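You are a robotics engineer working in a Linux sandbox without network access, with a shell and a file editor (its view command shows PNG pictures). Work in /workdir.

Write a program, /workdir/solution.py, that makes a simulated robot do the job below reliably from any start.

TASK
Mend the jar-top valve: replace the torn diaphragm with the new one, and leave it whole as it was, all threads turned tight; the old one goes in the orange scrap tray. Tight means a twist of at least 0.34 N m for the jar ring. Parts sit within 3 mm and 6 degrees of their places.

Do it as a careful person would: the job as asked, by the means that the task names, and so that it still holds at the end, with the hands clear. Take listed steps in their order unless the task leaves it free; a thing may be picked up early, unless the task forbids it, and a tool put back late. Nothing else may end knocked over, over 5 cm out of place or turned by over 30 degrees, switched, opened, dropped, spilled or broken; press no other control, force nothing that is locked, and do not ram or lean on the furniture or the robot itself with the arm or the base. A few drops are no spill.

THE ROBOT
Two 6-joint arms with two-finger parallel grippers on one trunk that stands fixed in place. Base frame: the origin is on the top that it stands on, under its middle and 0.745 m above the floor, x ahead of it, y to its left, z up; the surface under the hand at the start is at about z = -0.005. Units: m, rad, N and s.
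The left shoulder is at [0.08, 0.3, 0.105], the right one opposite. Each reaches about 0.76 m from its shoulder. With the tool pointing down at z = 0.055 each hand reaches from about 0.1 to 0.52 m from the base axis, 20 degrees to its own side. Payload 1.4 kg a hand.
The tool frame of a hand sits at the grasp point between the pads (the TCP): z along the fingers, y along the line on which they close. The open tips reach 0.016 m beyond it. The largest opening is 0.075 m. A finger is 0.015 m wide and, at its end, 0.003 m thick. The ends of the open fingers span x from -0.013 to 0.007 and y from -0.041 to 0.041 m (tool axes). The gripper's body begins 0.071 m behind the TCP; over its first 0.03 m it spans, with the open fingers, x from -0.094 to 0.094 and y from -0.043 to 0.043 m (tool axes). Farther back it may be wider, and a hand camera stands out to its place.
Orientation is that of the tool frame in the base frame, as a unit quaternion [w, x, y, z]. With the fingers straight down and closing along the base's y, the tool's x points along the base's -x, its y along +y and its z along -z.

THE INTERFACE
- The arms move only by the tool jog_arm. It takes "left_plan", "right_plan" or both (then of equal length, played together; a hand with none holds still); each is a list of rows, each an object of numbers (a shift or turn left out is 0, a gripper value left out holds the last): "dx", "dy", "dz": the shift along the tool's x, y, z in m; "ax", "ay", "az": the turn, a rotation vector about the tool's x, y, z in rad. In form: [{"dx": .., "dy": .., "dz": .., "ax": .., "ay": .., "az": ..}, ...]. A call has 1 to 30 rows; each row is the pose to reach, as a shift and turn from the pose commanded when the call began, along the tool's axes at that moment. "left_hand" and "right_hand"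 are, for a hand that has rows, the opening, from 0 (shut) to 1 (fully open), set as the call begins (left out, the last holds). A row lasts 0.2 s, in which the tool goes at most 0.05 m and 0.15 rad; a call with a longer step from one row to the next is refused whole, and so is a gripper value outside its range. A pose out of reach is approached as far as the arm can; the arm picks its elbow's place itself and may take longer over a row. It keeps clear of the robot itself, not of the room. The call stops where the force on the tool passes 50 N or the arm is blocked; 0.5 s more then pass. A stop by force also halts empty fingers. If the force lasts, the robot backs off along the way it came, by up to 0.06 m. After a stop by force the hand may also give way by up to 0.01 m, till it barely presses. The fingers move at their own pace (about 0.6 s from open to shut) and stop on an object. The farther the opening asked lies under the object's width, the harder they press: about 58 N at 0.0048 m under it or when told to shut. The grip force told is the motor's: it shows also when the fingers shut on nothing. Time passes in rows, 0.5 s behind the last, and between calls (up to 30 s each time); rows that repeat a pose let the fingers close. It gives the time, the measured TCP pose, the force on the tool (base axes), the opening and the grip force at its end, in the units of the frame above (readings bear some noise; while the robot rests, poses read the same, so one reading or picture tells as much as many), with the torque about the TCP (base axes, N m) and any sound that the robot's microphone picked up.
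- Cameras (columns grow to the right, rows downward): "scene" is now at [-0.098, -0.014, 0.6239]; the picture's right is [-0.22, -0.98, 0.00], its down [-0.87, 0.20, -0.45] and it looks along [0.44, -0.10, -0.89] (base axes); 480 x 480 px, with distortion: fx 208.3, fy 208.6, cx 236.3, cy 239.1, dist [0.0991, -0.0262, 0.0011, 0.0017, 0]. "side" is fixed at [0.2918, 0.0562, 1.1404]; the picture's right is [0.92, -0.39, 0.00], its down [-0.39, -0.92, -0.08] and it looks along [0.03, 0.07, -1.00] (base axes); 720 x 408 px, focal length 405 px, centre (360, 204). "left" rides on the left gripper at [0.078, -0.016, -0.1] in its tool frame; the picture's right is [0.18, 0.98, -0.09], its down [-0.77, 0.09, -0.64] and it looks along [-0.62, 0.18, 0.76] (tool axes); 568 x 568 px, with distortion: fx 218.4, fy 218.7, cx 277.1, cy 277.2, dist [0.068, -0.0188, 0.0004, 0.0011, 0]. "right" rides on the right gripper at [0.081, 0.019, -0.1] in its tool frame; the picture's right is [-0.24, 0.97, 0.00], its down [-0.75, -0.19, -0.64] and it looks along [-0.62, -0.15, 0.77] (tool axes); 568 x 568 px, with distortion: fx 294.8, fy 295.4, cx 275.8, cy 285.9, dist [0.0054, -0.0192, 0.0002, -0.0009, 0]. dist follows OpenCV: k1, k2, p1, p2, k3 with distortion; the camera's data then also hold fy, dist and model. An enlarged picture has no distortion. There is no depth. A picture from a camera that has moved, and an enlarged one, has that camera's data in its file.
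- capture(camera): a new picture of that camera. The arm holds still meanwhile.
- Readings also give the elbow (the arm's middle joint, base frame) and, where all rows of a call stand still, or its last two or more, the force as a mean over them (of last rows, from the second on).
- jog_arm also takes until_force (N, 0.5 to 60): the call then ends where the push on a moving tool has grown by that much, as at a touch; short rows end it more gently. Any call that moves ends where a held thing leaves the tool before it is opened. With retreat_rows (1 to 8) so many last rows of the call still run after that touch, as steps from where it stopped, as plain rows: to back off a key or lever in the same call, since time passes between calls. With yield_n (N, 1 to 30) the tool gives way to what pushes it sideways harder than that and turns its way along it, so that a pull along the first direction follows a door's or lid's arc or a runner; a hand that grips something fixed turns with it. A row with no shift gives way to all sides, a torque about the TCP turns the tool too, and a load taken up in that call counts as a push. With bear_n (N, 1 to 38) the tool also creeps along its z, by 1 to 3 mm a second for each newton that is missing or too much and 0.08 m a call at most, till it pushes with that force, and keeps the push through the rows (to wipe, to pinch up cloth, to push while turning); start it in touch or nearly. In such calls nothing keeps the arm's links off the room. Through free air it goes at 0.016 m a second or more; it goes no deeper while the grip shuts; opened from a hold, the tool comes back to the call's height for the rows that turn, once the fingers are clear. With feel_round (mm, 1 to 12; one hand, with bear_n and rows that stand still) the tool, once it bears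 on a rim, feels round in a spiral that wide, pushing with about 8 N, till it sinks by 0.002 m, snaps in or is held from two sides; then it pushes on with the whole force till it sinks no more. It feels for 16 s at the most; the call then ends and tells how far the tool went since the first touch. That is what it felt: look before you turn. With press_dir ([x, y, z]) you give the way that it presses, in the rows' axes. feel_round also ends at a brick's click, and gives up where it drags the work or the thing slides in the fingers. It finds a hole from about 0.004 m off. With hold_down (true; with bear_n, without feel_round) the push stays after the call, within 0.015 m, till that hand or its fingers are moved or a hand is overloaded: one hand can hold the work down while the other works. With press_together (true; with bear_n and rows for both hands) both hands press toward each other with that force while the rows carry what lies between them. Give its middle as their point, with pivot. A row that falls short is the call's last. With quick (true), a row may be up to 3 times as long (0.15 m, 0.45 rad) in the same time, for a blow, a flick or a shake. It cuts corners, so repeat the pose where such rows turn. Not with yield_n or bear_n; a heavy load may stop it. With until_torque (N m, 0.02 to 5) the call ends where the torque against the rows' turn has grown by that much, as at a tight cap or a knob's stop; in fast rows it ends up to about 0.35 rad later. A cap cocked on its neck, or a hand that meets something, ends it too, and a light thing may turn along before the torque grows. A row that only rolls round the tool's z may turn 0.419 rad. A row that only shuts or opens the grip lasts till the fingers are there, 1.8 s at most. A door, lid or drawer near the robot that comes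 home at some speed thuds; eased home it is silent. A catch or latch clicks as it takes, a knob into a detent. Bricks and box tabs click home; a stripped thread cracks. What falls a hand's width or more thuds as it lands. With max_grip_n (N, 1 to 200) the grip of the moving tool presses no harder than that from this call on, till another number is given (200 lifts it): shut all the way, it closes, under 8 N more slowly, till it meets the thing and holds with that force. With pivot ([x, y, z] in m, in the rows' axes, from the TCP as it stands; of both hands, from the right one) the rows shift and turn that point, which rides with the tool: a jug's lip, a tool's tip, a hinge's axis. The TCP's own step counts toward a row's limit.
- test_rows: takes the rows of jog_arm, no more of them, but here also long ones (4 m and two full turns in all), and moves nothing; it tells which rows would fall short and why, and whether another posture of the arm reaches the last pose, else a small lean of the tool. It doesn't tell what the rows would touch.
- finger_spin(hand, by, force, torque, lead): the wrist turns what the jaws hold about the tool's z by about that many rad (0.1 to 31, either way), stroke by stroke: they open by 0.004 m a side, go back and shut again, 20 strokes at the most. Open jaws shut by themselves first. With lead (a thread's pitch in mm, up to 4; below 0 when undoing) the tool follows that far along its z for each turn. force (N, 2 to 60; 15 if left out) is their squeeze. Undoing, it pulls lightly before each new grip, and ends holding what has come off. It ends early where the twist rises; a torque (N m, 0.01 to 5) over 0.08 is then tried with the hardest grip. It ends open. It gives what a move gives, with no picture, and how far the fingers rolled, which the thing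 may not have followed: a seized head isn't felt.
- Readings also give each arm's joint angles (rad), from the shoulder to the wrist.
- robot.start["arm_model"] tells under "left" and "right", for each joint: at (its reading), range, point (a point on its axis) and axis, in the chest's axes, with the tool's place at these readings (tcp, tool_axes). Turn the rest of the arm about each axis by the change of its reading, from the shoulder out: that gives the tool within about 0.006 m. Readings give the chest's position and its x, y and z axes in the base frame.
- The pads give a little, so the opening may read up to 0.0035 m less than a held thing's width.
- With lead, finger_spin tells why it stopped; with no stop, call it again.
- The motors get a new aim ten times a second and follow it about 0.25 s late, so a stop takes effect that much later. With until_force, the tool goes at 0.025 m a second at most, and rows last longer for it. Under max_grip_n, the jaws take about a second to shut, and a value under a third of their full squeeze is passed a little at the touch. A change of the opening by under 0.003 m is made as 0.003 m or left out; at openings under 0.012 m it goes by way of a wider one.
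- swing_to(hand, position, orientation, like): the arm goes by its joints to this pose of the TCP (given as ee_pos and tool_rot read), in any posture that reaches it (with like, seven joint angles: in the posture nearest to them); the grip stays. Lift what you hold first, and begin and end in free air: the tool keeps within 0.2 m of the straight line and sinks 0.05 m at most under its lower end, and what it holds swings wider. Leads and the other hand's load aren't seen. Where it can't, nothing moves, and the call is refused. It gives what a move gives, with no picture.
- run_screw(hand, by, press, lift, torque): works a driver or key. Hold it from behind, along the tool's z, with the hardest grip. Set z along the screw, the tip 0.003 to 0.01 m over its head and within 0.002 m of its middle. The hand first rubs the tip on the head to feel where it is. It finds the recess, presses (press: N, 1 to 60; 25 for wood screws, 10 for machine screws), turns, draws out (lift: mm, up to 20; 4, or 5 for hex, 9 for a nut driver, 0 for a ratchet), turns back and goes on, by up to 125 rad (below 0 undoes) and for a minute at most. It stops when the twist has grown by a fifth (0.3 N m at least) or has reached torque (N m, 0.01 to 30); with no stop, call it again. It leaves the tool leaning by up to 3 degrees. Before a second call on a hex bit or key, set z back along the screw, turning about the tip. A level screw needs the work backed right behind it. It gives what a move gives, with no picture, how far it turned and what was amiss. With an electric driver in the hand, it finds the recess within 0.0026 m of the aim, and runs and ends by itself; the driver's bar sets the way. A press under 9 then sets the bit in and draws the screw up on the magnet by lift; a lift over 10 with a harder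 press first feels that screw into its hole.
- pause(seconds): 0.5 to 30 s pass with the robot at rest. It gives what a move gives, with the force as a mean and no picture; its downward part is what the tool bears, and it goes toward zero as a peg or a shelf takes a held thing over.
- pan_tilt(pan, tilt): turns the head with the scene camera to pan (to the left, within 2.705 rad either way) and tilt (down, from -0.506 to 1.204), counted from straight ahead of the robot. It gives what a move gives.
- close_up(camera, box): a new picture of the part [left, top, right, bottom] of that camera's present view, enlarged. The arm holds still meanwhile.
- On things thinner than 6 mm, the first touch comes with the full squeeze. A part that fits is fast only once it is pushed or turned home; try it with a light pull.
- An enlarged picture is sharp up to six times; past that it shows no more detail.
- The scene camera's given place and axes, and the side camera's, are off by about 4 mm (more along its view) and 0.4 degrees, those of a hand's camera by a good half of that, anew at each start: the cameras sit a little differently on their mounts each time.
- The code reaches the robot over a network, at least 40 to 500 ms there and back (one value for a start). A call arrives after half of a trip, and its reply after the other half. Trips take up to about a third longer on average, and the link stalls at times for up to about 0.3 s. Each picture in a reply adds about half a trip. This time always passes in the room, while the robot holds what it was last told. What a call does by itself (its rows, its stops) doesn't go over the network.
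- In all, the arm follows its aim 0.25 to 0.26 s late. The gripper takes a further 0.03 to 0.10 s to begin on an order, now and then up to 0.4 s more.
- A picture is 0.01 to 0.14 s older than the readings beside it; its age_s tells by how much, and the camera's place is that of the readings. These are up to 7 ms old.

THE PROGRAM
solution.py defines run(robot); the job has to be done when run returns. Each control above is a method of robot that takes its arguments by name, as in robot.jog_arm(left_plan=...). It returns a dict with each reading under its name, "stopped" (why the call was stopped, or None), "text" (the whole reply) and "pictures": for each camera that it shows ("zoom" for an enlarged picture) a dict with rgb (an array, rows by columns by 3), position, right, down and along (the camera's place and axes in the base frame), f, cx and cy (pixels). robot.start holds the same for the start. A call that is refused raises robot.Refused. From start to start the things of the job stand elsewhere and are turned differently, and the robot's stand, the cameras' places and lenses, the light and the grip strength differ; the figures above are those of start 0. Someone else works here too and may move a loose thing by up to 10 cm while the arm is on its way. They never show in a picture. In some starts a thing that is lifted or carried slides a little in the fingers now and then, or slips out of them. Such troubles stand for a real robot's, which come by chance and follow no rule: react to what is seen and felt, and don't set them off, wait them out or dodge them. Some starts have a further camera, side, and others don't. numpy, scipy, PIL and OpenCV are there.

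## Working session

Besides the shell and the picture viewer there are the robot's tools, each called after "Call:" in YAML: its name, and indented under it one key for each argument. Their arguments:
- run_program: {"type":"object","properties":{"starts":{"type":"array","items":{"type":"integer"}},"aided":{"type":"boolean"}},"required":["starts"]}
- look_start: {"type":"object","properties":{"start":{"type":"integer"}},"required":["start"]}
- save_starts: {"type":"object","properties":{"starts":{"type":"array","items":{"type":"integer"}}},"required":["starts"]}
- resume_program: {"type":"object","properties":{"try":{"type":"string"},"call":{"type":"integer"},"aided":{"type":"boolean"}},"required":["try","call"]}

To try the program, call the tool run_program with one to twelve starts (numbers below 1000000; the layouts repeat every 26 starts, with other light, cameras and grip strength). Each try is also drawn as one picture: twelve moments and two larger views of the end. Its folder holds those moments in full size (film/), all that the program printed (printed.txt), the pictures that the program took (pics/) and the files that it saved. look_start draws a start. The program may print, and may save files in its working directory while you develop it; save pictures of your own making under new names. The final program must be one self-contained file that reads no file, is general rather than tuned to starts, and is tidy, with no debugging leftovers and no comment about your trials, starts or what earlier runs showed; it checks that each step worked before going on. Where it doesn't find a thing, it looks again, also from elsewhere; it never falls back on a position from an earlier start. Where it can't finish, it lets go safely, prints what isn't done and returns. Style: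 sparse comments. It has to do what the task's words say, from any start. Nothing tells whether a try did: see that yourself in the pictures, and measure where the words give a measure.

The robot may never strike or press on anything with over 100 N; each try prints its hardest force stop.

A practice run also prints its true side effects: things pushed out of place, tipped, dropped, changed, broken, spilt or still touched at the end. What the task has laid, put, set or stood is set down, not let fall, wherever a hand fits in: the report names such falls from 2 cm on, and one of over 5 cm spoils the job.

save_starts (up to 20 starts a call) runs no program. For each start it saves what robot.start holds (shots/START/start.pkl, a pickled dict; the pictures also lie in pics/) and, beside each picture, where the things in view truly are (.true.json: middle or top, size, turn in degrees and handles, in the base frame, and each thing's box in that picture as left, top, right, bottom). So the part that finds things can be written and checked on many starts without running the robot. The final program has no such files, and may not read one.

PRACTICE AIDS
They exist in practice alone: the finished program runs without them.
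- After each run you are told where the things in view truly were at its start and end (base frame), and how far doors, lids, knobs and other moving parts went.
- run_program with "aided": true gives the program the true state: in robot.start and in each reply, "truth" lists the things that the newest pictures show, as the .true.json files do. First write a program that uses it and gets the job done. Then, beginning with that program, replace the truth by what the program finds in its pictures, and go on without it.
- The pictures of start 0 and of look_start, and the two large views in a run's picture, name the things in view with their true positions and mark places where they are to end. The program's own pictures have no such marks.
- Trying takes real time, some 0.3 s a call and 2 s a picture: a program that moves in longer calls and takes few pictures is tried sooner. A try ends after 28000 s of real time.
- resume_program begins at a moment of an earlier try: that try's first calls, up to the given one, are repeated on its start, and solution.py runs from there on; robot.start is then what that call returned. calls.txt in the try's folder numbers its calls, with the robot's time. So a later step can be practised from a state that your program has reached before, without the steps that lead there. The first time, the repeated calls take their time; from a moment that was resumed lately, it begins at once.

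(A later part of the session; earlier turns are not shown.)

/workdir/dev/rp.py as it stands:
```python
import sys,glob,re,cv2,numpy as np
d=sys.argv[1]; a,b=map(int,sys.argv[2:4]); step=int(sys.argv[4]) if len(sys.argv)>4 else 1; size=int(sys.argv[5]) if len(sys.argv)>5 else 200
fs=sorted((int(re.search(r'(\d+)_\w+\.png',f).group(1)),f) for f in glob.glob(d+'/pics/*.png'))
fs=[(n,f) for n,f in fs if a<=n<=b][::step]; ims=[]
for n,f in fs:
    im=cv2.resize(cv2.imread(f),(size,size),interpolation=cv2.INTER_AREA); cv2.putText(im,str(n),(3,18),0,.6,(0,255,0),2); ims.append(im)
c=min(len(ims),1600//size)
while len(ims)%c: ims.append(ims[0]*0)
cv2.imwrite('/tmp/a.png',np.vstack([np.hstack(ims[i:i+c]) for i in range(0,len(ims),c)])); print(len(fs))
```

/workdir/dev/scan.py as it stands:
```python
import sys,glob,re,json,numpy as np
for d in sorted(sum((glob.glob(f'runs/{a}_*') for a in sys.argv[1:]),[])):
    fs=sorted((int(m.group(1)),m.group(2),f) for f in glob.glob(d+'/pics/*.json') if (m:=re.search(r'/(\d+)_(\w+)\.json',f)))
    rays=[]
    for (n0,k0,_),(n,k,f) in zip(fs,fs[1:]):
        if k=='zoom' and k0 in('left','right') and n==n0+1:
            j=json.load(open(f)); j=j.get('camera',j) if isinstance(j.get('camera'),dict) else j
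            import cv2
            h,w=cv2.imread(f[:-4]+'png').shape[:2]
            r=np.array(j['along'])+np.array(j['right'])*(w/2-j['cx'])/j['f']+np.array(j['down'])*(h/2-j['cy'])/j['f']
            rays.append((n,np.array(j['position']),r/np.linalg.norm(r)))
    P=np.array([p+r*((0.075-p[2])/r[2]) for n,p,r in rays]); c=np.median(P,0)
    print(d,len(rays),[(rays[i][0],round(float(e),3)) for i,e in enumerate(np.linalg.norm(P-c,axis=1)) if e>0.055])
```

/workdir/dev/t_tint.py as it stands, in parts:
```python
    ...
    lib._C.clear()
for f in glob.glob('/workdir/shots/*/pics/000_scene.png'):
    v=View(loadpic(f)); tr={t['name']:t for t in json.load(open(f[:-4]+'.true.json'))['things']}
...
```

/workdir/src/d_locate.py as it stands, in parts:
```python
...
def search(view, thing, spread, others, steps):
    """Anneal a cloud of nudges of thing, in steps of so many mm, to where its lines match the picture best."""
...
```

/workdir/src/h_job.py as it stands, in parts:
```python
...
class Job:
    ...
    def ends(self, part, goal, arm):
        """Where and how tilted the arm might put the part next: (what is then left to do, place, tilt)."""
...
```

View /tmp/a.png

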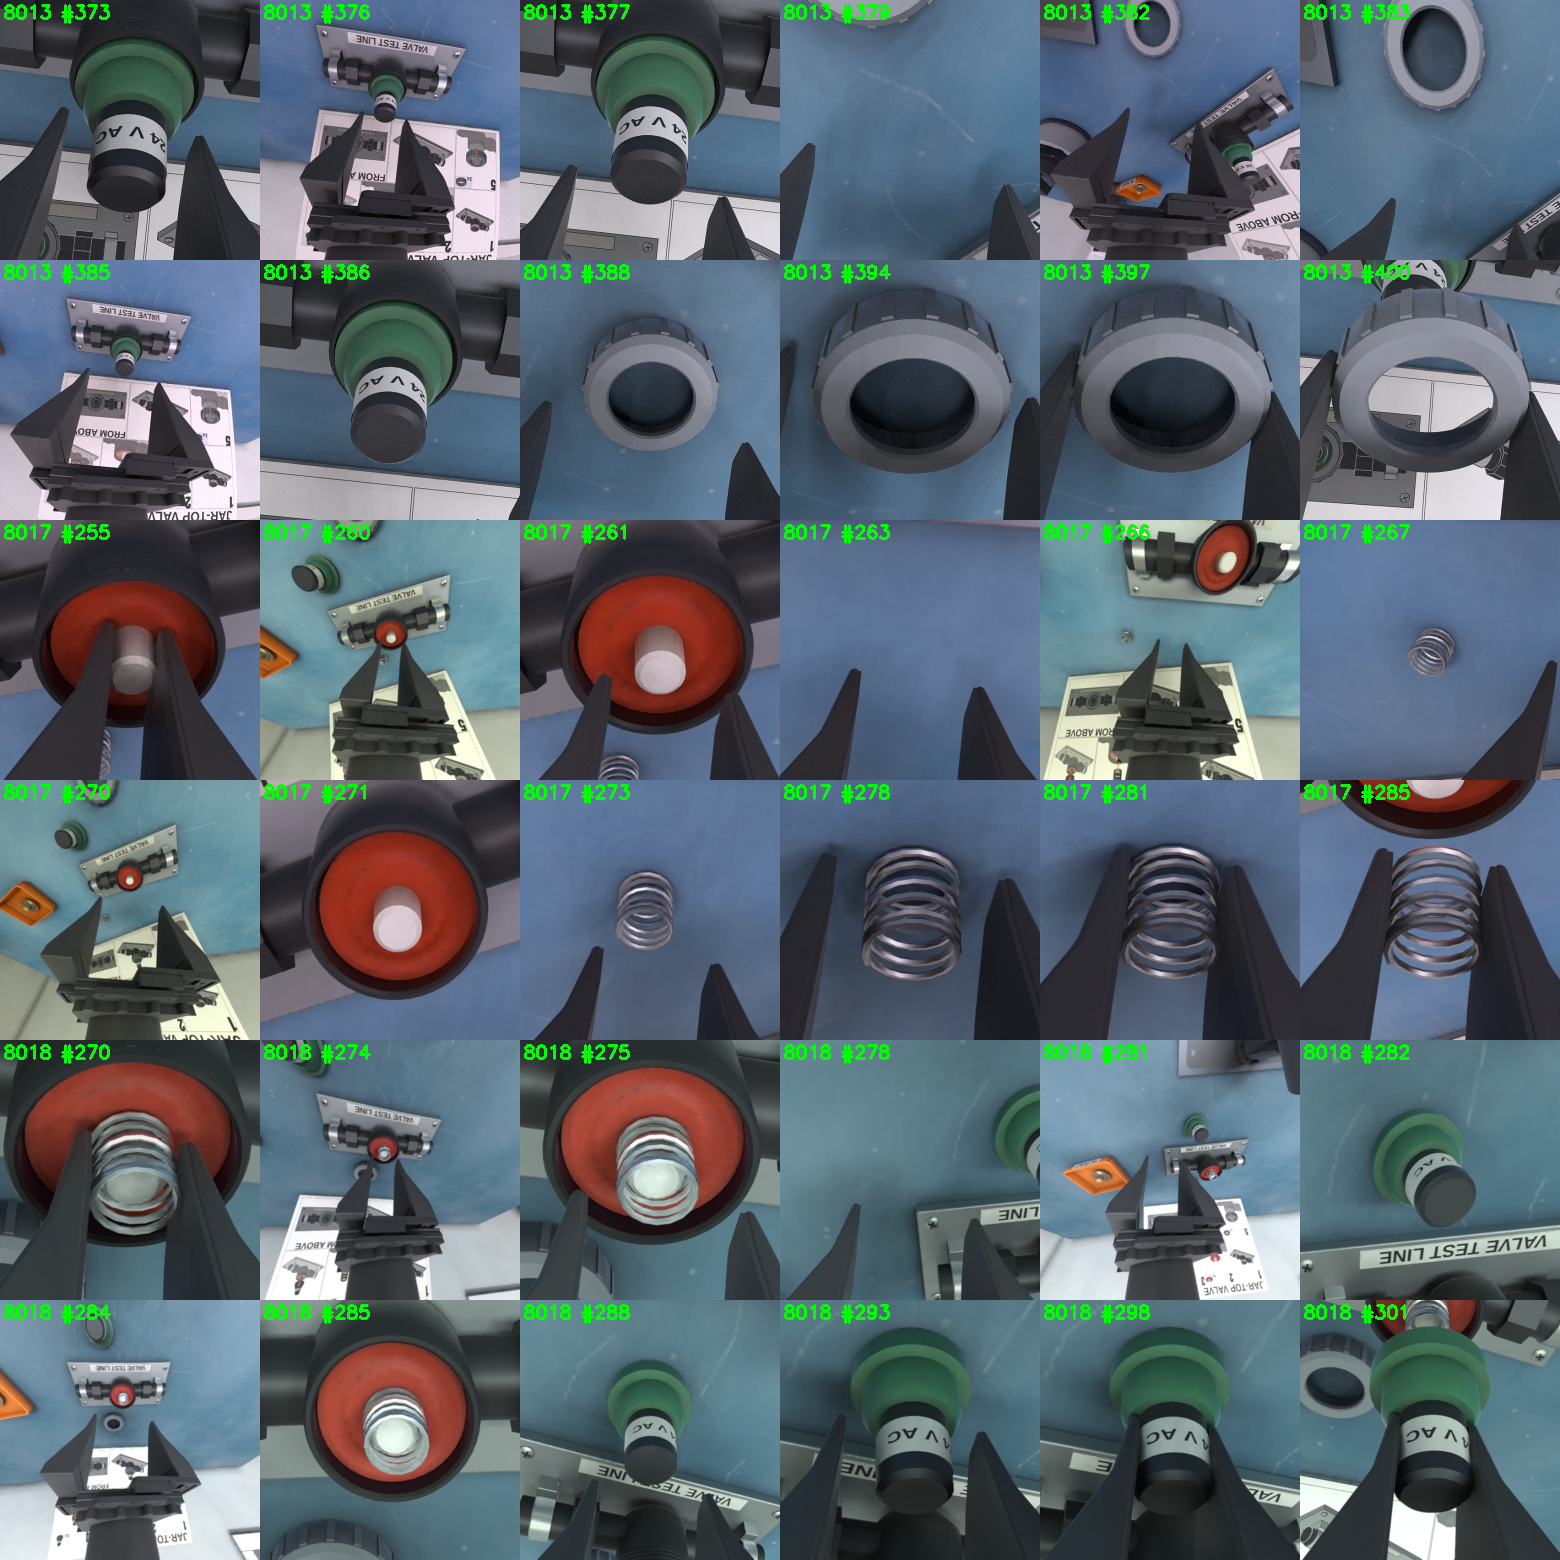

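Call:
run_program:
  starts: [8024,8025,15873,27461,66209,118457,190346,264011,371592,452278,538904,647135]

```text
start 8024: the program ran to its end; ended at 601 s after 411 calls; force stops 0; side effects: none; picture: runs/046_start8024/film.png
truly, at the start (base frame, m): new diaphragm middle [0.152, 0.178, 0.006], turned 0.0 degrees; valve bonnet middle [0.287, 0.086, 0.077], turned -89.0 degrees; jar ring middle [0.287, 0.086, 0.054], turned -89.0 degrees; orange scrap tray top [0.314, -0.205, -0.002], turned -93.0 degrees; leaflet middle [0.509, 0.182, 0.124], turned -92.0 degrees; scrap tray middle [0.314, -0.205, 0.009], turned -93.0 degrees
truly, at the end (base frame, m): new diaphragm middle [0.286, 0.086, 0.053], turned -30.0 degrees; valve bonnet middle [0.286, 0.086, 0.077], turned -90.0 degrees; jar ring middle [0.287, 0.086, 0.054], turned -105.0 degrees; torn diaphragm middle [0.311, -0.207, 0.01], turned -150.0 degrees; orange scrap tray top [0.314, -0.205, -0.002], turned -93.0 degrees; scrap tray middle [0.314, -0.205, 0.009], turned -93.0 degrees; leaflet middle [0.509, 0.182, 0.124], turned -92.0 degrees

start 8025: the program ran to its end; ended at 636 s after 421 calls; force stops 0; side effects: none; picture: runs/046_start8025/film.png
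truly, at the start (base frame, m): new diaphragm middle [0.383, 0.154, 0.001], turned 101.0 degrees; valve bonnet middle [0.272, 0.117, 0.068], turned -95.0 degrees; jar ring middle [0.272, 0.117, 0.048], turned 26.0 degrees; orange scrap tray top [0.264, -0.177, -0.006], turned -92.0 degrees; scrap tray middle [0.264, -0.177, 0.005], turned -92.0 degrees; leaflet middle [0.559, 0.102, 0.132], turned -97.0 degrees
truly, at the end (base frame, m): new diaphragm middle [0.272, 0.117, 0.046], turned 146.0 degrees; valve bonnet middle [0.272, 0.116, 0.068], turned -95.0 degrees; jar ring middle [0.272, 0.117, 0.047], turned -87.0 degrees; torn diaphragm middle [0.264, -0.177, 0.005], turned 160.0 degrees; orange scrap tray top [0.264, -0.176, -0.006], turned -93.0 degrees; scrap tray middle [0.264, -0.176, 0.005], turned -93.0 degrees; leaflet middle [0.559, 0.102, 0.132], turned -97.0 degrees

start 15873: the program ran to its end; ended at 650 s after 443 calls; force stops 0; side effects: none; picture: runs/046_start15873/film.png
truly, at the start (base frame, m): new diaphragm middle [0.243, -0.093, 0.003], turned 30.0 degrees; valve bonnet middle [0.256, 0.09, 0.075], turned -105.0 degrees; jar ring middle [0.256, 0.09, 0.053], turned -64.0 degrees; orange scrap tray top [0.194, -0.218, -0.005], turned -100.0 degrees; scrap tray middle [0.194, -0.218, 0.005], turned -100.0 degrees; leaflet middle [0.56, 0.053, 0.123], turned -114.0 degrees
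truly, at the end (base frame, m): new diaphragm middle [0.255, 0.091, 0.051], turned 31.0 degrees; valve bonnet middle [0.255, 0.09, 0.075], turned -105.0 degrees; jar ring middle [0.256, 0.09, 0.052], turned -102.0 degrees; torn diaphragm middle [0.194, -0.22, 0.007], turned -180.0 degrees; orange scrap tray top [0.194, -0.218, -0.005], turned -100.0 degrees; scrap tray middle [0.194, -0.218, 0.005], turned -100.0 degrees

start 27461: the program ran to its end; ended at 695 s after 476 calls; force stops 0; side effects: none; picture: runs/046_start27461/film.png
truly, at the start (base frame, m): new diaphragm middle [0.021, -0.113, 0.004], turned -123.0 degrees; valve bonnet middle [0.318, 0.089, 0.077], turned -123.0 degrees; jar ring middle [0.318, 0.089, 0.054], turned -123.0 degrees; orange scrap tray top [0.162, -0.192, -0.004], turned -134.0 degrees; scrap tray middle [0.162, -0.192, 0.006], turned -134.0 degrees; leaflet middle [0.541, 0.036, 0.132], turned -123.0 degrees
truly, at the end (base frame, m): new diaphragm middle [0.317, 0.089, 0.053], turned -138.0 degrees; valve bonnet middle [0.317, 0.089, 0.077], turned -122.0 degrees; jar ring middle [0.318, 0.089, 0.054], turned -166.0 degrees; torn diaphragm middle [0.164, -0.193, 0.008], turned -168.0 degrees; orange scrap tray top [0.162, -0.192, -0.004], turned -134.0 degrees; scrap tray middle [0.162, -0.192, 0.006], turned -134.0 degrees; leaflet middle [0.541, 0.036, 0.132], turned -123.0 degrees

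start 66209: the program ran to its end; ended at 722 s after 429 calls; force stops 0; side effects: none; picture: runs/046_start66209/film.png
truly, at the start (base frame, m): new diaphragm middle [0.243, -0.093, 0.003], turned 30.0 degrees; valve bonnet middle [0.256, 0.09, 0.075], turned -105.0 degrees; jar ring middle [0.256, 0.09, 0.053], turned -64.0 degrees; orange scrap tray top [0.194, -0.218, -0.005], turned -100.0 degrees; scrap tray middle [0.194, -0.218, 0.005], turned -100.0 degrees; leaflet middle [0.56, 0.053, 0.123], turned -114.0 degrees
truly, at the end (base frame, m): new diaphragm middle [0.255, 0.09, 0.051], turned 105.0 degrees; valve bonnet middle [0.255, 0.09, 0.075], turned -106.0 degrees; jar ring middle [0.256, 0.09, 0.052], turned -87.0 degrees; torn diaphragm middle [0.191, -0.219, 0.007], turned 180.0 degrees; orange scrap tray top [0.194, -0.219, -0.005], turned -100.0 degrees; scrap tray middle [0.194, -0.219, 0.005], turned -100.0 degrees

start 118457: the program ran to its end; ended at 775 s after 475 calls; force stops 0; side effects: none; picture: runs/046_start118457/film.png
truly, at the start (base frame, m): new diaphragm middle [0.0, 0.089, 0.002], turned 96.0 degrees; valve bonnet middle [0.28, 0.121, 0.07], turned -98.0 degrees; jar ring middle [0.28, 0.121, 0.049], turned 61.0 degrees; orange scrap tray top [0.241, -0.178, -0.006], turned -81.0 degrees; scrap tray middle [0.241, -0.178, 0.005], turned -81.0 degrees; leaflet middle [0.481, 0.024, 0.13], turned -95.0 degrees
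truly, at the end (base frame, m): new diaphragm middle [0.28, 0.12, 0.047], turned -129.0 degrees; valve bonnet middle [0.281, 0.122, 0.07], turned -98.0 degrees; jar ring middle [0.28, 0.121, 0.048], turned -123.0 degrees; torn diaphragm middle [0.24, -0.179, 0.006], turned -173.0 degrees; orange scrap tray top [0.241, -0.178, -0.006], turned -81.0 degrees; scrap tray middle [0.241, -0.178, 0.005], turned -81.0 degrees; leaflet middle [0.481, 0.024, 0.13], turned -95.0 degrees

start 190346: the program ran to its end; ended at 735 s after 469 calls; force stops 0; side effects: none; picture: runs/046_start190346/film.png
truly, at the start (base frame, m): new diaphragm middle [0.082, -0.137, 0.006], turned 171.0 degrees; valve bonnet middle [0.353, 0.129, 0.074], turned -102.0 degrees; jar ring middle [0.353, 0.129, 0.053], turned -16.0 degrees; orange scrap tray top [0.302, -0.168, -0.001], turned -107.0 degrees; scrap tray middle [0.302, -0.168, 0.01], turned -107.0 degrees; leaflet middle [0.644, 0.199, 0.128], turned -119.0 degrees
truly, at the end (base frame, m): new diaphragm middle [0.353, 0.129, 0.051], turned 171.0 degrees; valve bonnet middle [0.353, 0.129, 0.074], turned -102.0 degrees; jar ring middle [0.353, 0.129, 0.052], turned -122.0 degrees; torn diaphragm middle [0.306, -0.171, 0.01], turned -147.0 degrees; orange scrap tray top [0.304, -0.172, -0.001], turned -107.0 degrees; scrap tray middle [0.304, -0.172, 0.01], turned -107.0 degrees; leaflet middle [0.644, 0.199, 0.128], turned -119.0 degrees

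start 264011: the program ran to its end; ended at 759 s after 470 calls; force stops 0; side effects: none; picture: runs/046_start264011/film.png
truly, at the start (base frame, m): new diaphragm middle [0.274, 0.126, 0.008], turned 90.0 degrees; valve bonnet middle [0.302, 0.064, 0.075], turned -120.0 degrees; jar ring middle [0.302, 0.064, 0.054], turned -120.0 degrees; orange scrap tray top [0.225, -0.176, 0.0], turned 156.0 degrees; scrap tray middle [0.225, -0.176, 0.011], turned 156.0 degrees; leaflet middle [0.53, 0.003, 0.137], turned -123.0 degrees
truly, at the end (base frame, m): new diaphragm middle [0.301, 0.064, 0.052], turned 137.0 degrees; valve bonnet middle [0.302, 0.064, 0.075], turned -120.0 degrees; jar ring middle [0.302, 0.064, 0.054], turned -141.0 degrees; torn diaphragm middle [0.226, -0.175, 0.012], turned -106.0 degrees; orange scrap tray top [0.225, -0.176, 0.0], turned 156.0 degrees; scrap tray middle [0.225, -0.176, 0.011], turned 156.0 degrees

start 371592: the program ran to its end; ended at 756 s after 464 calls; force stops 0; side effects: none; picture: runs/046_start371592/film.png
truly, at the start (base frame, m): new diaphragm middle [0.082, -0.137, 0.006], turned 171.0 degrees; valve bonnet middle [0.353, 0.129, 0.074], turned -102.0 degrees; jar ring middle [0.353, 0.129, 0.053], turned -16.0 degrees; orange scrap tray top [0.302, -0.168, -0.001], turned -107.0 degrees; scrap tray middle [0.302, -0.168, 0.01], turned -107.0 degrees; leaflet middle [0.644, 0.199, 0.128], turned -119.0 degrees
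truly, at the end (base frame, m): new diaphragm middle [0.354, 0.129, 0.051], turned 142.0 degrees; valve bonnet middle [0.353, 0.13, 0.074], turned -103.0 degrees; jar ring middle [0.353, 0.129, 0.052], turned -109.0 degrees; torn diaphragm middle [0.304, -0.167, 0.01], turned -161.0 degrees; orange scrap tray top [0.302, -0.168, -0.001], turned -107.0 degrees; scrap tray middle [0.302, -0.168, 0.01], turned -107.0 degrees; leaflet middle [0.644, 0.199, 0.128], turned -119.0 degrees

start 452278: the program ran to its end; ended at 832 s after 431 calls; force stops 0; side effects: none; picture: runs/046_start452278/film.png
truly, at the start (base frame, m): new diaphragm middle [0.443, 0.168, 0.006], turned 92.0 degrees; valve bonnet middle [0.352, 0.21, 0.075], turned -96.0 degrees; jar ring middle [0.352, 0.21, 0.054], turned 74.0 degrees; orange scrap tray top [0.326, -0.121, -0.001], turned -98.0 degrees; scrap tray middle [0.326, -0.121, 0.009], turned -98.0 degrees; leaflet middle [0.708, 0.203, 0.133], turned -94.0 degrees
truly, at the end (base frame, m): new diaphragm middle [0.352, 0.21, 0.052], turned 92.0 degrees; valve bonnet middle [0.352, 0.21, 0.075], turned -96.0 degrees; jar ring middle [0.352, 0.21, 0.053], turned -143.0 degrees; torn diaphragm middle [0.327, -0.121, 0.01], turned -126.0 degrees; orange scrap tray top [0.326, -0.121, -0.001], turned -98.0 degrees; scrap tray middle [0.326, -0.121, 0.009], turned -98.0 degrees

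start 538904: the program ran to its end; ended at 755 s after 501 calls; force stops 0; side effects: none; picture: runs/046_start538904/film.png
truly, at the start (base frame, m): new diaphragm middle [0.593, -0.22, 0.006], turned 0.0 degrees; valve bonnet middle [0.294, 0.145, 0.073], turned -86.0 degrees; jar ring middle [0.294, 0.145, 0.052], turned -86.0 degrees; orange scrap tray top [0.306, -0.111, -0.002], turned -2.0 degrees; scrap tray middle [0.306, -0.111, 0.009], turned -2.0 degrees; leaflet middle [0.609, 0.126, 0.125], turned -89.0 degrees
truly, at the end (base frame, m): new diaphragm middle [0.294, 0.145, 0.051], turned 43.0 degrees; valve bonnet middle [0.293, 0.145, 0.073], turned -86.0 degrees; jar ring middle [0.294, 0.145, 0.052], turned -93.0 degrees; torn diaphragm middle [0.303, -0.112, 0.01], turned -92.0 degrees; orange scrap tray top [0.306, -0.111, -0.002], turned -2.0 degrees; scrap tray middle [0.306, -0.111, 0.009], turned -2.0 degrees

start 647135: the program ran to its end; ended at 634 s after 426 calls; force stops 0; side effects: none; picture: runs/046_start647135/film.png
truly, at the start (base frame, m): new diaphragm middle [0.129, 0.001, 0.005], turned 57.0 degrees; valve bonnet middle [0.337, 0.046, 0.081], turned -94.0 degrees; jar ring middle [0.337, 0.046, 0.057], turned -94.0 degrees; orange scrap tray top [0.223, -0.165, -0.004], turned -106.0 degrees; scrap tray middle [0.223, -0.165, 0.007], turned -106.0 degrees; leaflet middle [0.552, -0.033, 0.124], turned -109.0 degrees
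truly, at the end (base frame, m): new diaphragm middle [0.337, 0.046, 0.056], turned 147.0 degrees; valve bonnet middle [0.337, 0.046, 0.081], turned -94.0 degrees; jar ring middle [0.337, 0.046, 0.057], turned -92.0 degrees; torn diaphragm middle [0.222, -0.165, 0.009], turned -140.0 degrees; orange scrap tray top [0.223, -0.165, -0.004], turned -106.0 degrees; scrap tray middle [0.223, -0.165, 0.007], turned -106.0 degrees
```

Call:
run_program:
  starts: [703318,756042,812699,869250,914787,968123,12044,35590,83726,147281,229863,305417]

```text
start 703318: the program ran to its end; ended at 751 s after 458 calls; force stops 0; side effects: none; picture: runs/047_start703318/film.png
truly, at the start (base frame, m): new diaphragm middle [0.298, 0.216, 0.011], turned 91.0 degrees; valve bonnet middle [0.281, 0.008, 0.085], turned -77.0 degrees; jar ring middle [0.281, 0.008, 0.062], turned -77.0 degrees; orange scrap tray top [0.37, -0.273, 0.002], turned -62.0 degrees; scrap tray middle [0.37, -0.273, 0.013], turned -62.0 degrees; leaflet middle [0.538, 0.187, 0.131], turned -74.0 degrees
truly, at the end (base frame, m): new diaphragm middle [0.28, 0.007, 0.06], turned 16.0 degrees; valve bonnet middle [0.281, 0.007, 0.085], turned -76.0 degrees; jar ring middle [0.281, 0.008, 0.062], turned -165.0 degrees; torn diaphragm middle [0.368, -0.275, 0.015], turned -123.0 degrees; orange scrap tray top [0.37, -0.273, 0.002], turned -62.0 degrees; scrap tray middle [0.37, -0.273, 0.013], turned -62.0 degrees; leaflet middle [0.538, 0.187, 0.131], turned -74.0 degrees

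start 756042: the program ran to its end; ended at 710 s after 466 calls; force stops 0; side effects: none; picture: runs/047_start756042/film.png
truly, at the start (base frame, m): new diaphragm middle [0.283, -0.348, 0.007], turned -148.0 degrees; valve bonnet middle [0.302, 0.137, 0.08], turned -85.0 degrees; jar ring middle [0.302, 0.137, 0.057], turned -85.0 degrees; orange scrap tray top [0.346, -0.161, -0.002], turned -81.0 degrees; scrap tray middle [0.346, -0.161, 0.008], turned -81.0 degrees; leaflet middle [0.495, 0.27, 0.12], turned -76.0 degrees
truly, at the end (base frame, m): new diaphragm middle [0.302, 0.137, 0.056], turned -73.0 degrees; valve bonnet middle [0.301, 0.137, 0.08], turned -84.0 degrees; jar ring middle [0.302, 0.137, 0.057], turned -84.0 degrees; torn diaphragm middle [0.343, -0.162, 0.01], turned -115.0 degrees; orange scrap tray top [0.346, -0.161, -0.002], turned -81.0 degrees; scrap tray middle [0.346, -0.161, 0.008], turned -81.0 degrees; leaflet middle [0.495, 0.27, 0.12], turned -76.0 degrees

start 812699: the program ran to its end; ended at 626 s after 435 calls; force stops 0; side effects: none; picture: runs/047_start812699/film.png
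truly, at the start (base frame, m): new diaphragm middle [0.383, 0.154, 0.001], turned 101.0 degrees; valve bonnet middle [0.272, 0.117, 0.068], turned -95.0 degrees; jar ring middle [0.272, 0.117, 0.048], turned 26.0 degrees; orange scrap tray top [0.264, -0.177, -0.006], turned -92.0 degrees; scrap tray middle [0.264, -0.177, 0.005], turned -92.0 degrees; leaflet middle [0.559, 0.102, 0.132], turned -97.0 degrees
truly, at the end (base frame, m): new diaphragm middle [0.272, 0.116, 0.046], turned 131.0 degrees; valve bonnet middle [0.272, 0.117, 0.068], turned -96.0 degrees; jar ring middle [0.272, 0.117, 0.047], turned -87.0 degrees; torn diaphragm middle [0.265, -0.18, 0.005], turned 145.0 degrees; orange scrap tray top [0.265, -0.18, -0.006], turned -92.0 degrees; scrap tray middle [0.265, -0.18, 0.005], turned -92.0 degrees; leaflet middle [0.559, 0.102, 0.132], turned -97.0 degrees

start 869250: the program ran to its end; ended at 679 s after 443 calls; force stops 0; side effects: none; picture: runs/047_start869250/film.png
truly, at the start (base frame, m): new diaphragm middle [0.298, 0.216, 0.011], turned 91.0 degrees; valve bonnet middle [0.281, 0.008, 0.085], turned -77.0 degrees; jar ring middle [0.281, 0.008, 0.062], turned -77.0 degrees; orange scrap tray top [0.37, -0.273, 0.002], turned -62.0 degrees; scrap tray middle [0.37, -0.273, 0.013], turned -62.0 degrees; leaflet middle [0.538, 0.187, 0.131], turned -74.0 degrees
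truly, at the end (base frame, m): new diaphragm middle [0.28, 0.008, 0.06], turned 106.0 degrees; valve spring middle [0.279, 0.007, 0.067], turned -76.0 degrees; valve bonnet middle [0.281, 0.008, 0.085], turned -77.0 degrees; jar ring middle [0.281, 0.008, 0.062], turned -43.0 degrees; torn diaphragm middle [0.367, -0.276, 0.015], turned -121.0 degrees; orange scrap tray top [0.37, -0.273, 0.002], turned -62.0 degrees; scrap tray middle [0.37, -0.273, 0.013], turned -62.0 degrees; leaflet middle [0.538, 0.187, 0.131], turned -74.0 degrees

start 914787: the program ran to its end; ended at 854 s after 452 calls; force stops 0; side effects: none; picture: runs/047_start914787/film.png
truly, at the start (base frame, m): new diaphragm middle [0.187, 0.171, 0.008], turned -179.0 degrees; valve bonnet middle [0.257, 0.141, 0.077], turned -82.0 degrees; jar ring middle [0.257, 0.141, 0.055], turned -82.0 degrees; orange scrap tray top [0.322, -0.169, 0.0], turned -74.0 degrees; leaflet middle [0.528, 0.172, 0.13], turned -90.0 degrees; scrap tray middle [0.322, -0.169, 0.01], turned -74.0 degrees
truly, at the end (base frame, m): new diaphragm middle [0.256, 0.142, 0.054], turned -167.0 degrees; valve bonnet middle [0.256, 0.141, 0.077], turned -82.0 degrees; jar ring middle [0.257, 0.141, 0.055], turned -120.0 degrees; torn diaphragm middle [0.321, -0.17, 0.012], turned 160.0 degrees; orange scrap tray top [0.322, -0.169, 0.0], turned -74.0 degrees; scrap tray middle [0.322, -0.169, 0.01], turned -74.0 degrees; leaflet middle [0.528, 0.172, 0.13], turned -90.0 degrees

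start 968123: the program ran to its end; ended at 713 s after 459 calls; force stops 0; side effects: none; picture: runs/047_start968123/film.png
truly, at the start (base frame, m): new diaphragm middle [0.243, -0.093, 0.003], turned 30.0 degrees; valve bonnet middle [0.256, 0.09, 0.075], turned -105.0 degrees; jar ring middle [0.256, 0.09, 0.053], turned -64.0 degrees; orange scrap tray top [0.194, -0.218, -0.005], turned -100.0 degrees; scrap tray middle [0.194, -0.218, 0.005], turned -100.0 degrees; leaflet middle [0.56, 0.053, 0.123], turned -114.0 degrees
truly, at the end (base frame, m): new diaphragm middle [0.256, 0.091, 0.051], turned 27.0 degrees; valve bonnet middle [0.255, 0.09, 0.075], turned -106.0 degrees; jar ring middle [0.256, 0.09, 0.052], turned -87.0 degrees; torn diaphragm middle [0.197, -0.219, 0.007], turned 178.0 degrees; orange scrap tray top [0.194, -0.219, -0.005], turned -100.0 degrees; scrap tray middle [0.194, -0.219, 0.005], turned -100.0 degrees

start 12044: the program ran to its end; ended at 563 s after 404 calls; force stops 0; side effects: none; picture: runs/047_start12044/film.png
truly, at the start (base frame, m): new diaphragm middle [0.179, 0.189, 0.012], turned -99.0 degrees; valve bonnet middle [0.293, 0.078, 0.087], turned -79.0 degrees; jar ring middle [0.293, 0.078, 0.065], turned 96.0 degrees; orange scrap tray top [0.366, -0.232, 0.003], turned -82.0 degrees; scrap tray middle [0.366, -0.232, 0.014], turned -82.0 degrees; leaflet middle [0.596, 0.242, 0.143], turned -80.0 degrees
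truly, at the end (base frame, m): new diaphragm middle [0.292, 0.079, 0.062], turned -144.0 degrees; valve bonnet middle [0.292, 0.078, 0.087], turned -79.0 degrees; jar ring middle [0.293, 0.078, 0.063], turned -38.0 degrees; torn diaphragm middle [0.363, -0.233, 0.016], turned -139.0 degrees; orange scrap tray top [0.366, -0.232, 0.003], turned -82.0 degrees; scrap tray middle [0.366, -0.232, 0.014], turned -82.0 degrees; leaflet middle [0.596, 0.242, 0.143], turned -80.0 degrees

start 35590: the program ran to its end; ended at 776 s after 443 calls; force stops 0; side effects: none; picture: runs/047_start35590/film.png
truly, at the start (base frame, m): new diaphragm middle [0.094, 0.05, 0.011], turned -14.0 degrees; valve bonnet middle [0.288, 0.191, 0.084], turned -87.0 degrees; jar ring middle [0.288, 0.191, 0.061], turned -87.0 degrees; orange scrap tray top [0.328, -0.122, 0.003], turned -83.0 degrees; leaflet middle [0.534, 0.251, 0.136], turned -76.0 degrees; scrap tray middle [0.328, -0.122, 0.013], turned -83.0 degrees
truly, at the end (base frame, m): new diaphragm middle [0.288, 0.191, 0.059], turned 2.0 degrees; valve bonnet middle [0.289, 0.192, 0.084], turned -87.0 degrees; jar ring middle [0.288, 0.191, 0.061], turned -131.0 degrees; torn diaphragm middle [0.328, -0.122, 0.015], turned -117.0 degrees; orange scrap tray top [0.328, -0.122, 0.003], turned -83.0 degrees; scrap tray middle [0.328, -0.122, 0.013], turned -83.0 degrees; leaflet middle [0.534, 0.251, 0.136], turned -76.0 degrees

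start 83726: the program ran to its end; ended at 660 s after 464 calls; force stops 0; side effects: none; picture: runs/047_start83726/film.png
truly, at the start (base frame, m): new diaphragm middle [0.179, 0.189, 0.012], turned -99.0 degrees; valve bonnet middle [0.293, 0.078, 0.087], turned -79.0 degrees; jar ring middle [0.293, 0.078, 0.065], turned 96.0 degrees; orange scrap tray top [0.366, -0.232, 0.003], turned -82.0 degrees; scrap tray middle [0.366, -0.232, 0.014], turned -82.0 degrees; leaflet middle [0.596, 0.242, 0.143], turned -80.0 degrees
truly, at the end (base frame, m): new diaphragm middle [0.292, 0.078, 0.062], turned -144.0 degrees; valve bonnet middle [0.292, 0.079, 0.087], turned -78.0 degrees; jar ring middle [0.293, 0.078, 0.063], turned -50.0 degrees; torn diaphragm middle [0.362, -0.234, 0.016], turned -139.0 degrees; orange scrap tray top [0.366, -0.232, 0.003], turned -82.0 degrees; scrap tray middle [0.366, -0.232, 0.014], turned -82.0 degrees; leaflet middle [0.596, 0.242, 0.143], turned -80.0 degrees

start 147281: the program ran to its end; ended at 688 s after 453 calls; force stops 0; side effects: none; picture: runs/047_start147281/film.png
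truly, at the start (base frame, m): new diaphragm middle [0.383, 0.154, 0.001], turned 101.0 degrees; valve bonnet middle [0.272, 0.117, 0.068], turned -95.0 degrees; jar ring middle [0.272, 0.117, 0.048], turned 26.0 degrees; orange scrap tray top [0.264, -0.177, -0.006], turned -92.0 degrees; scrap tray middle [0.264, -0.177, 0.005], turned -92.0 degrees; leaflet middle [0.559, 0.102, 0.132], turned -97.0 degrees
truly, at the end (base frame, m): new diaphragm middle [0.272, 0.116, 0.046], turned 131.0 degrees; valve bonnet middle [0.272, 0.117, 0.068], turned -95.0 degrees; jar ring middle [0.272, 0.117, 0.047], turned -118.0 degrees; torn diaphragm middle [0.265, -0.178, 0.005], turned -110.0 degrees; orange scrap tray top [0.264, -0.177, -0.006], turned -92.0 degrees; scrap tray middle [0.264, -0.177, 0.005], turned -92.0 degrees; leaflet middle [0.559, 0.102, 0.132], turned -97.0 degrees

start 229863: the program ran to its end; ended at 695 s after 441 calls; force stops 0; side effects: none; picture: runs/047_start229863/film.png
truly, at the start (base frame, m): new diaphragm middle [0.192, 0.084, 0.003], turned 59.0 degrees; valve bonnet middle [0.275, 0.281, 0.069], turned -79.0 degrees; jar ring middle [0.275, 0.281, 0.048], turned -79.0 degrees; orange scrap tray top [0.342, -0.034, -0.005], turned -81.0 degrees; leaflet middle [0.553, 0.323, 0.121], turned -91.0 degrees; scrap tray middle [0.342, -0.034, 0.006], turned -81.0 degrees
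truly, at the end (base frame, m): new diaphragm middle [0.275, 0.281, 0.047], turned 118.0 degrees; valve bonnet middle [0.276, 0.281, 0.069], turned -77.0 degrees; jar ring middle [0.275, 0.281, 0.048], turned -106.0 degrees; torn diaphragm middle [0.343, -0.037, 0.006], turned -124.0 degrees; orange scrap tray top [0.342, -0.034, -0.005], turned -81.0 degrees; leaflet middle [0.553, 0.323, 0.121], turned -91.0 degrees; scrap tray middle [0.342, -0.034, 0.006], turned -81.0 degrees

start 305417: the program ran to its end; ended at 735 s after 460 calls; force stops 0; side effects: none; picture: runs/047_start305417/film.png
truly, at the start (base frame, m): new diaphragm middle [0.129, 0.001, 0.005], turned 57.0 degrees; valve bonnet middle [0.337, 0.046, 0.081], turned -94.0 degrees; jar ring middle [0.337, 0.046, 0.057], turned -94.0 degrees; orange scrap tray top [0.223, -0.165, -0.004], turned -106.0 degrees; scrap tray middle [0.223, -0.165, 0.007], turned -106.0 degrees; leaflet middle [0.552, -0.033, 0.124], turned -109.0 degrees
truly, at the end (base frame, m): new diaphragm middle [0.336, 0.046, 0.056], turned 27.0 degrees; valve bonnet middle [0.336, 0.046, 0.081], turned -94.0 degrees; jar ring middle [0.337, 0.046, 0.057], turned 13.0 degrees; torn diaphragm middle [0.223, -0.165, 0.009], turned -124.0 degrees; orange scrap tray top [0.224, -0.164, -0.004], turned -106.0 degrees; scrap tray middle [0.224, -0.164, 0.007], turned -106.0 degrees
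```

```bash
cd /workdir && for d in runs/046_* runs/047_*; do echo "$d printed: $(cat $d/printed.txt | tr '\n' ' ') scenes: $(ls $d/pics | grep scene.png | sed 's/_scene.png//' | tr '\n' ' ')"; done; python3 dev/scan.py 046 047; python3 dev/rp.py runs/047_start869250 255 900 1 160
```

```text
runs/046_start118457 printed:  scenes: 000 002 007 009 010 
runs/046_start15873 printed:  scenes: 000 002 007 009 010 
runs/046_start190346 printed:  scenes: 000 002 007 009 010 
runs/046_start264011 printed:  scenes: 000 002 007 009 010 
runs/046_start27461 printed:  scenes: 000 002 007 009 010 
runs/046_start371592 printed:  scenes: 000 002 007 009 010 
runs/046_start452278 printed:  scenes: 000 002 007 009 010 
runs/046_start538904 printed:  scenes: 000 002 007 009 010 
runs/046_start647135 printed:  scenes: 000 002 007 009 010 
runs/046_start66209 printed:  scenes: 000 002 007 009 010 
runs/046_start8024 printed:  scenes: 000 002 007 009 010 
runs/046_start8025 printed:  scenes: 000 002 007 009 010 
runs/047_start12044 printed:  scenes: 000 002 007 009 010 
runs/047_start147281 printed:  scenes: 000 002 007 009 010 
runs/047_start229863 printed:  scenes: 000 002 007 009 010 
runs/047_start305417 printed:  scenes: 000 002 007 009 010 
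runs/047_start35590 printed:  scenes: 000 002 007 009 010 
runs/047_start703318 printed:  scenes: 000 002 007 009 010 
runs/047_start756042 printed:  scenes: 000 002 007 009 010 
runs/047_start812699 printed:  scenes: 000 002 007 009 010 
runs/047_start83726 printed:  scenes: 000 002 007 009 010 
runs/047_start869250 printed:  scenes: 000 002 007 009 010 
runs/047_start914787 printed:  scenes: 000 002 007 009 010 
runs/047_start968123 printed:  scenes: 000 002 007 009 010 
runs/046_start118457 39 []
runs/046_start15873 35 []
runs/046_start190346 36 []
runs/046_start264011 34 []
runs/046_start27461 35 []
runs/046_start371592 38 []
runs/046_start452278 34 []
runs/046_start538904 35 []
runs/046_start647135 29 []
runs/046_start66209 34 []
runs/046_start8024 33 []
runs/046_start8025 32 []
runs/047_start12044 34 []
runs/047_start147281 36 []
runs/047_start229863 38 [(265, 0.197), (287, 0.162)]
runs/047_start305417 35 []
runs/047_start35590 32 []
runs/047_start703318 32 []
runs/047_start756042 36 []
runs/047_start812699 33 []
runs/047_start83726 37 [(120, 0.124)]
runs/047_start869250 37 []
runs/047_start914787 34 []
runs/047_start968123 37 []
68
```

View /tmp/a.png

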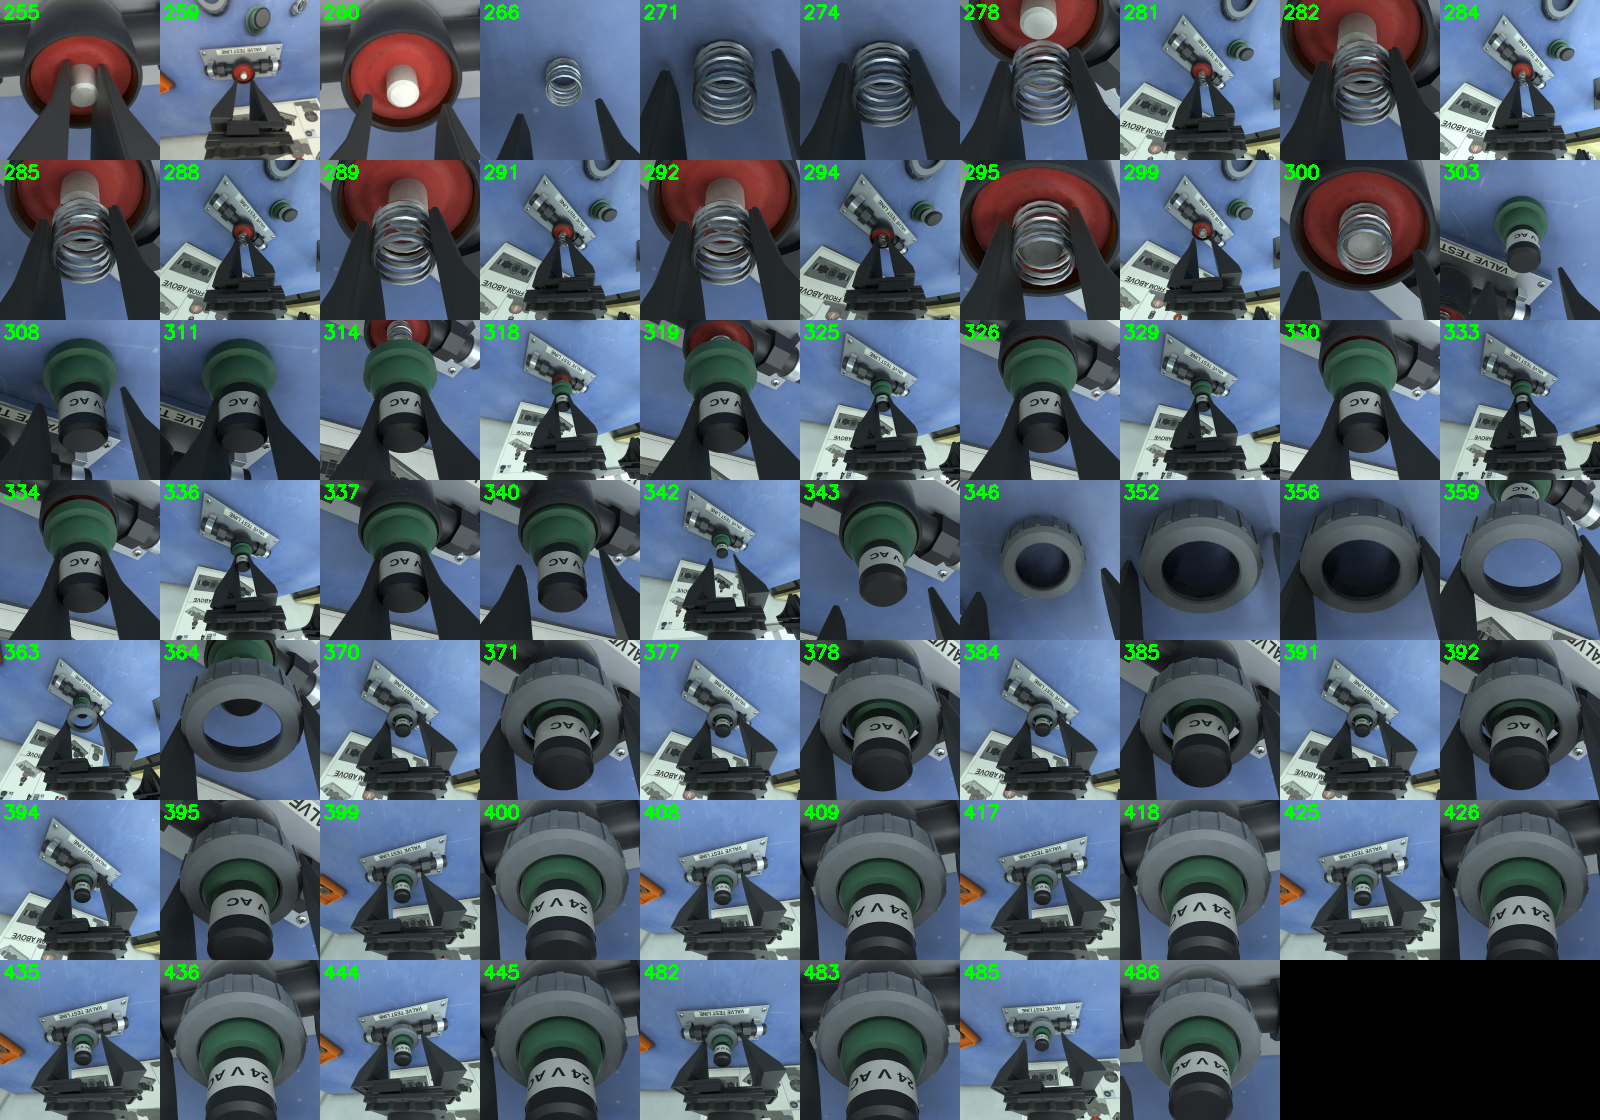

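View /workdir/runs/047_start869250/film.png

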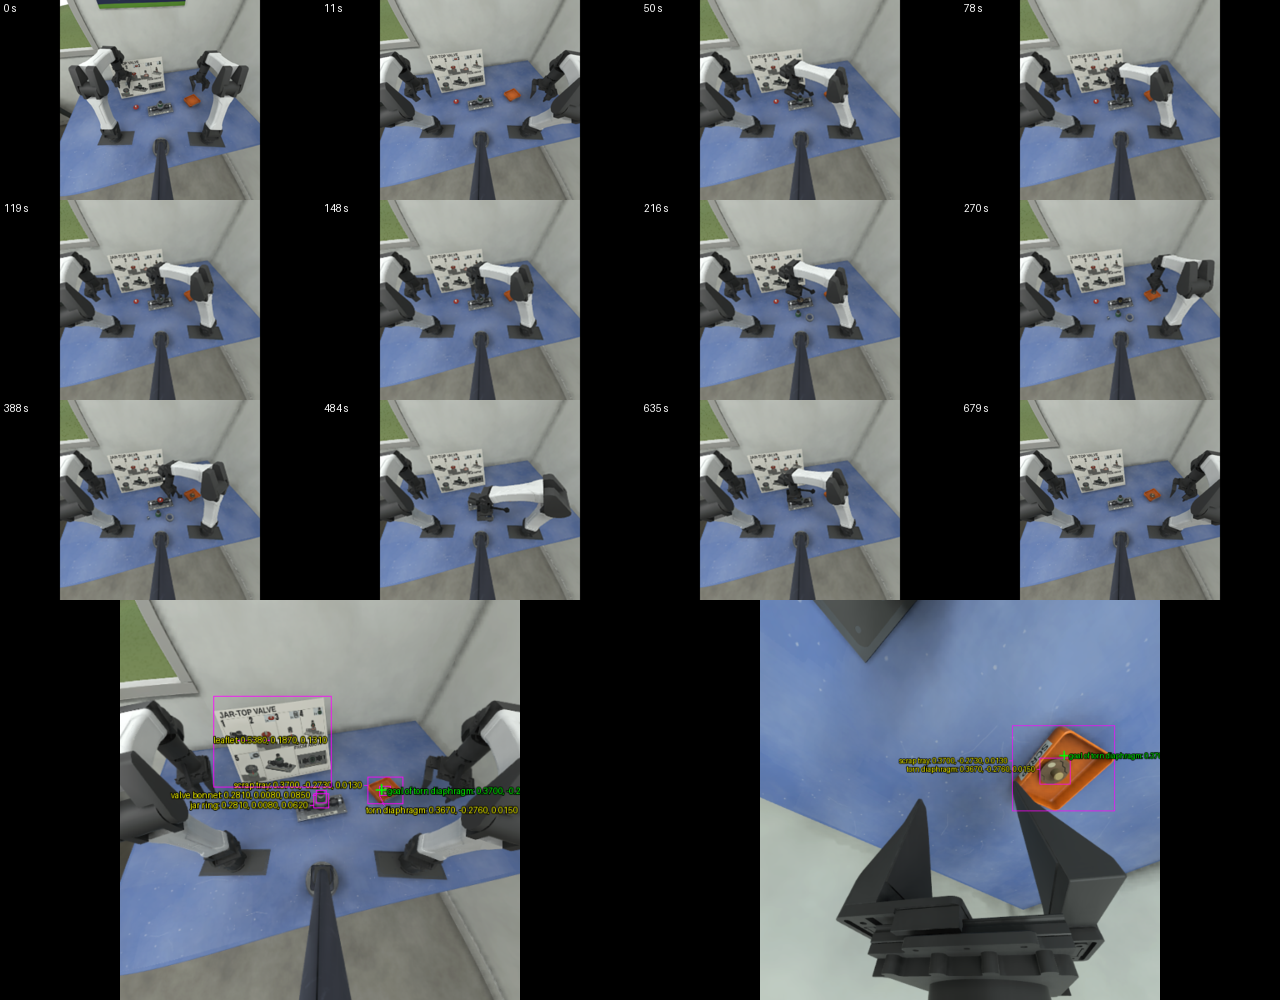

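```bash
cd /workdir && python3 - <<'EOF'
import glob,re,cv2,numpy as np
rows=[]
for s,n0,a,b in ((229863,265,6,18),(83726,120,7,9)):
    d=f'runs/047_start{s}'
    fs=sorted((int(re.search(r'/(\d+)_[a-z]+\.png',f).group(1)),f) for f in glob.glob(d+'/pics/*.png'))
    i=[n for n,_ in fs].index(n0); ims=[]
    for n,f in fs[i-a:i+b]:
        im=cv2.resize(cv2.imread(f),(200,200),interpolation=cv2.INTER_AREA); cv2.putText(im,f'{s} #{n}',(3,18),0,.55,(0,255,0),2); ims.append(im)
    rows+= [np.hstack(ims[k:k+8]) for k in range(0,len(ims),8)]
cv2.imwrite('/tmp/a.png',np.vstack(rows))
ims=[]
for d in sorted(glob.glob('runs/046_*')+glob.glob('runs/047_*')):
    fs=sorted((int(re.search(r'(\d+)_zoom',f).group(1)),f) for f in glob.glob(d+'/pics/*_zoom.png'))
    for n,f in fs[::-1]:
        im=cv2.resize(cv2.imread(f),(190,190),interpolation=cv2.INTER_AREA)
        L=np.log(im.astype(float)+12); red=((L[...,2]-L[...,1]>0.45)&(L[...,2]-2*L[...,1]+L[...,0]>0.25)).mean()
        if red>0.13: break
    cv2.putText(im,d.split('start')[1],(3,18),0,.6,(0,255,0),2); ims+= [im,cv2.resize(cv2.imread(fs[-1][1]),(190,190),interpolation=cv2.INTER_AREA)]
cv2.imwrite('/tmp/ends.png',np.vstack([np.hstack(ims[i:i+8]) for i in range(0,48,8)]))
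EOF
```

```text
(no output)
```

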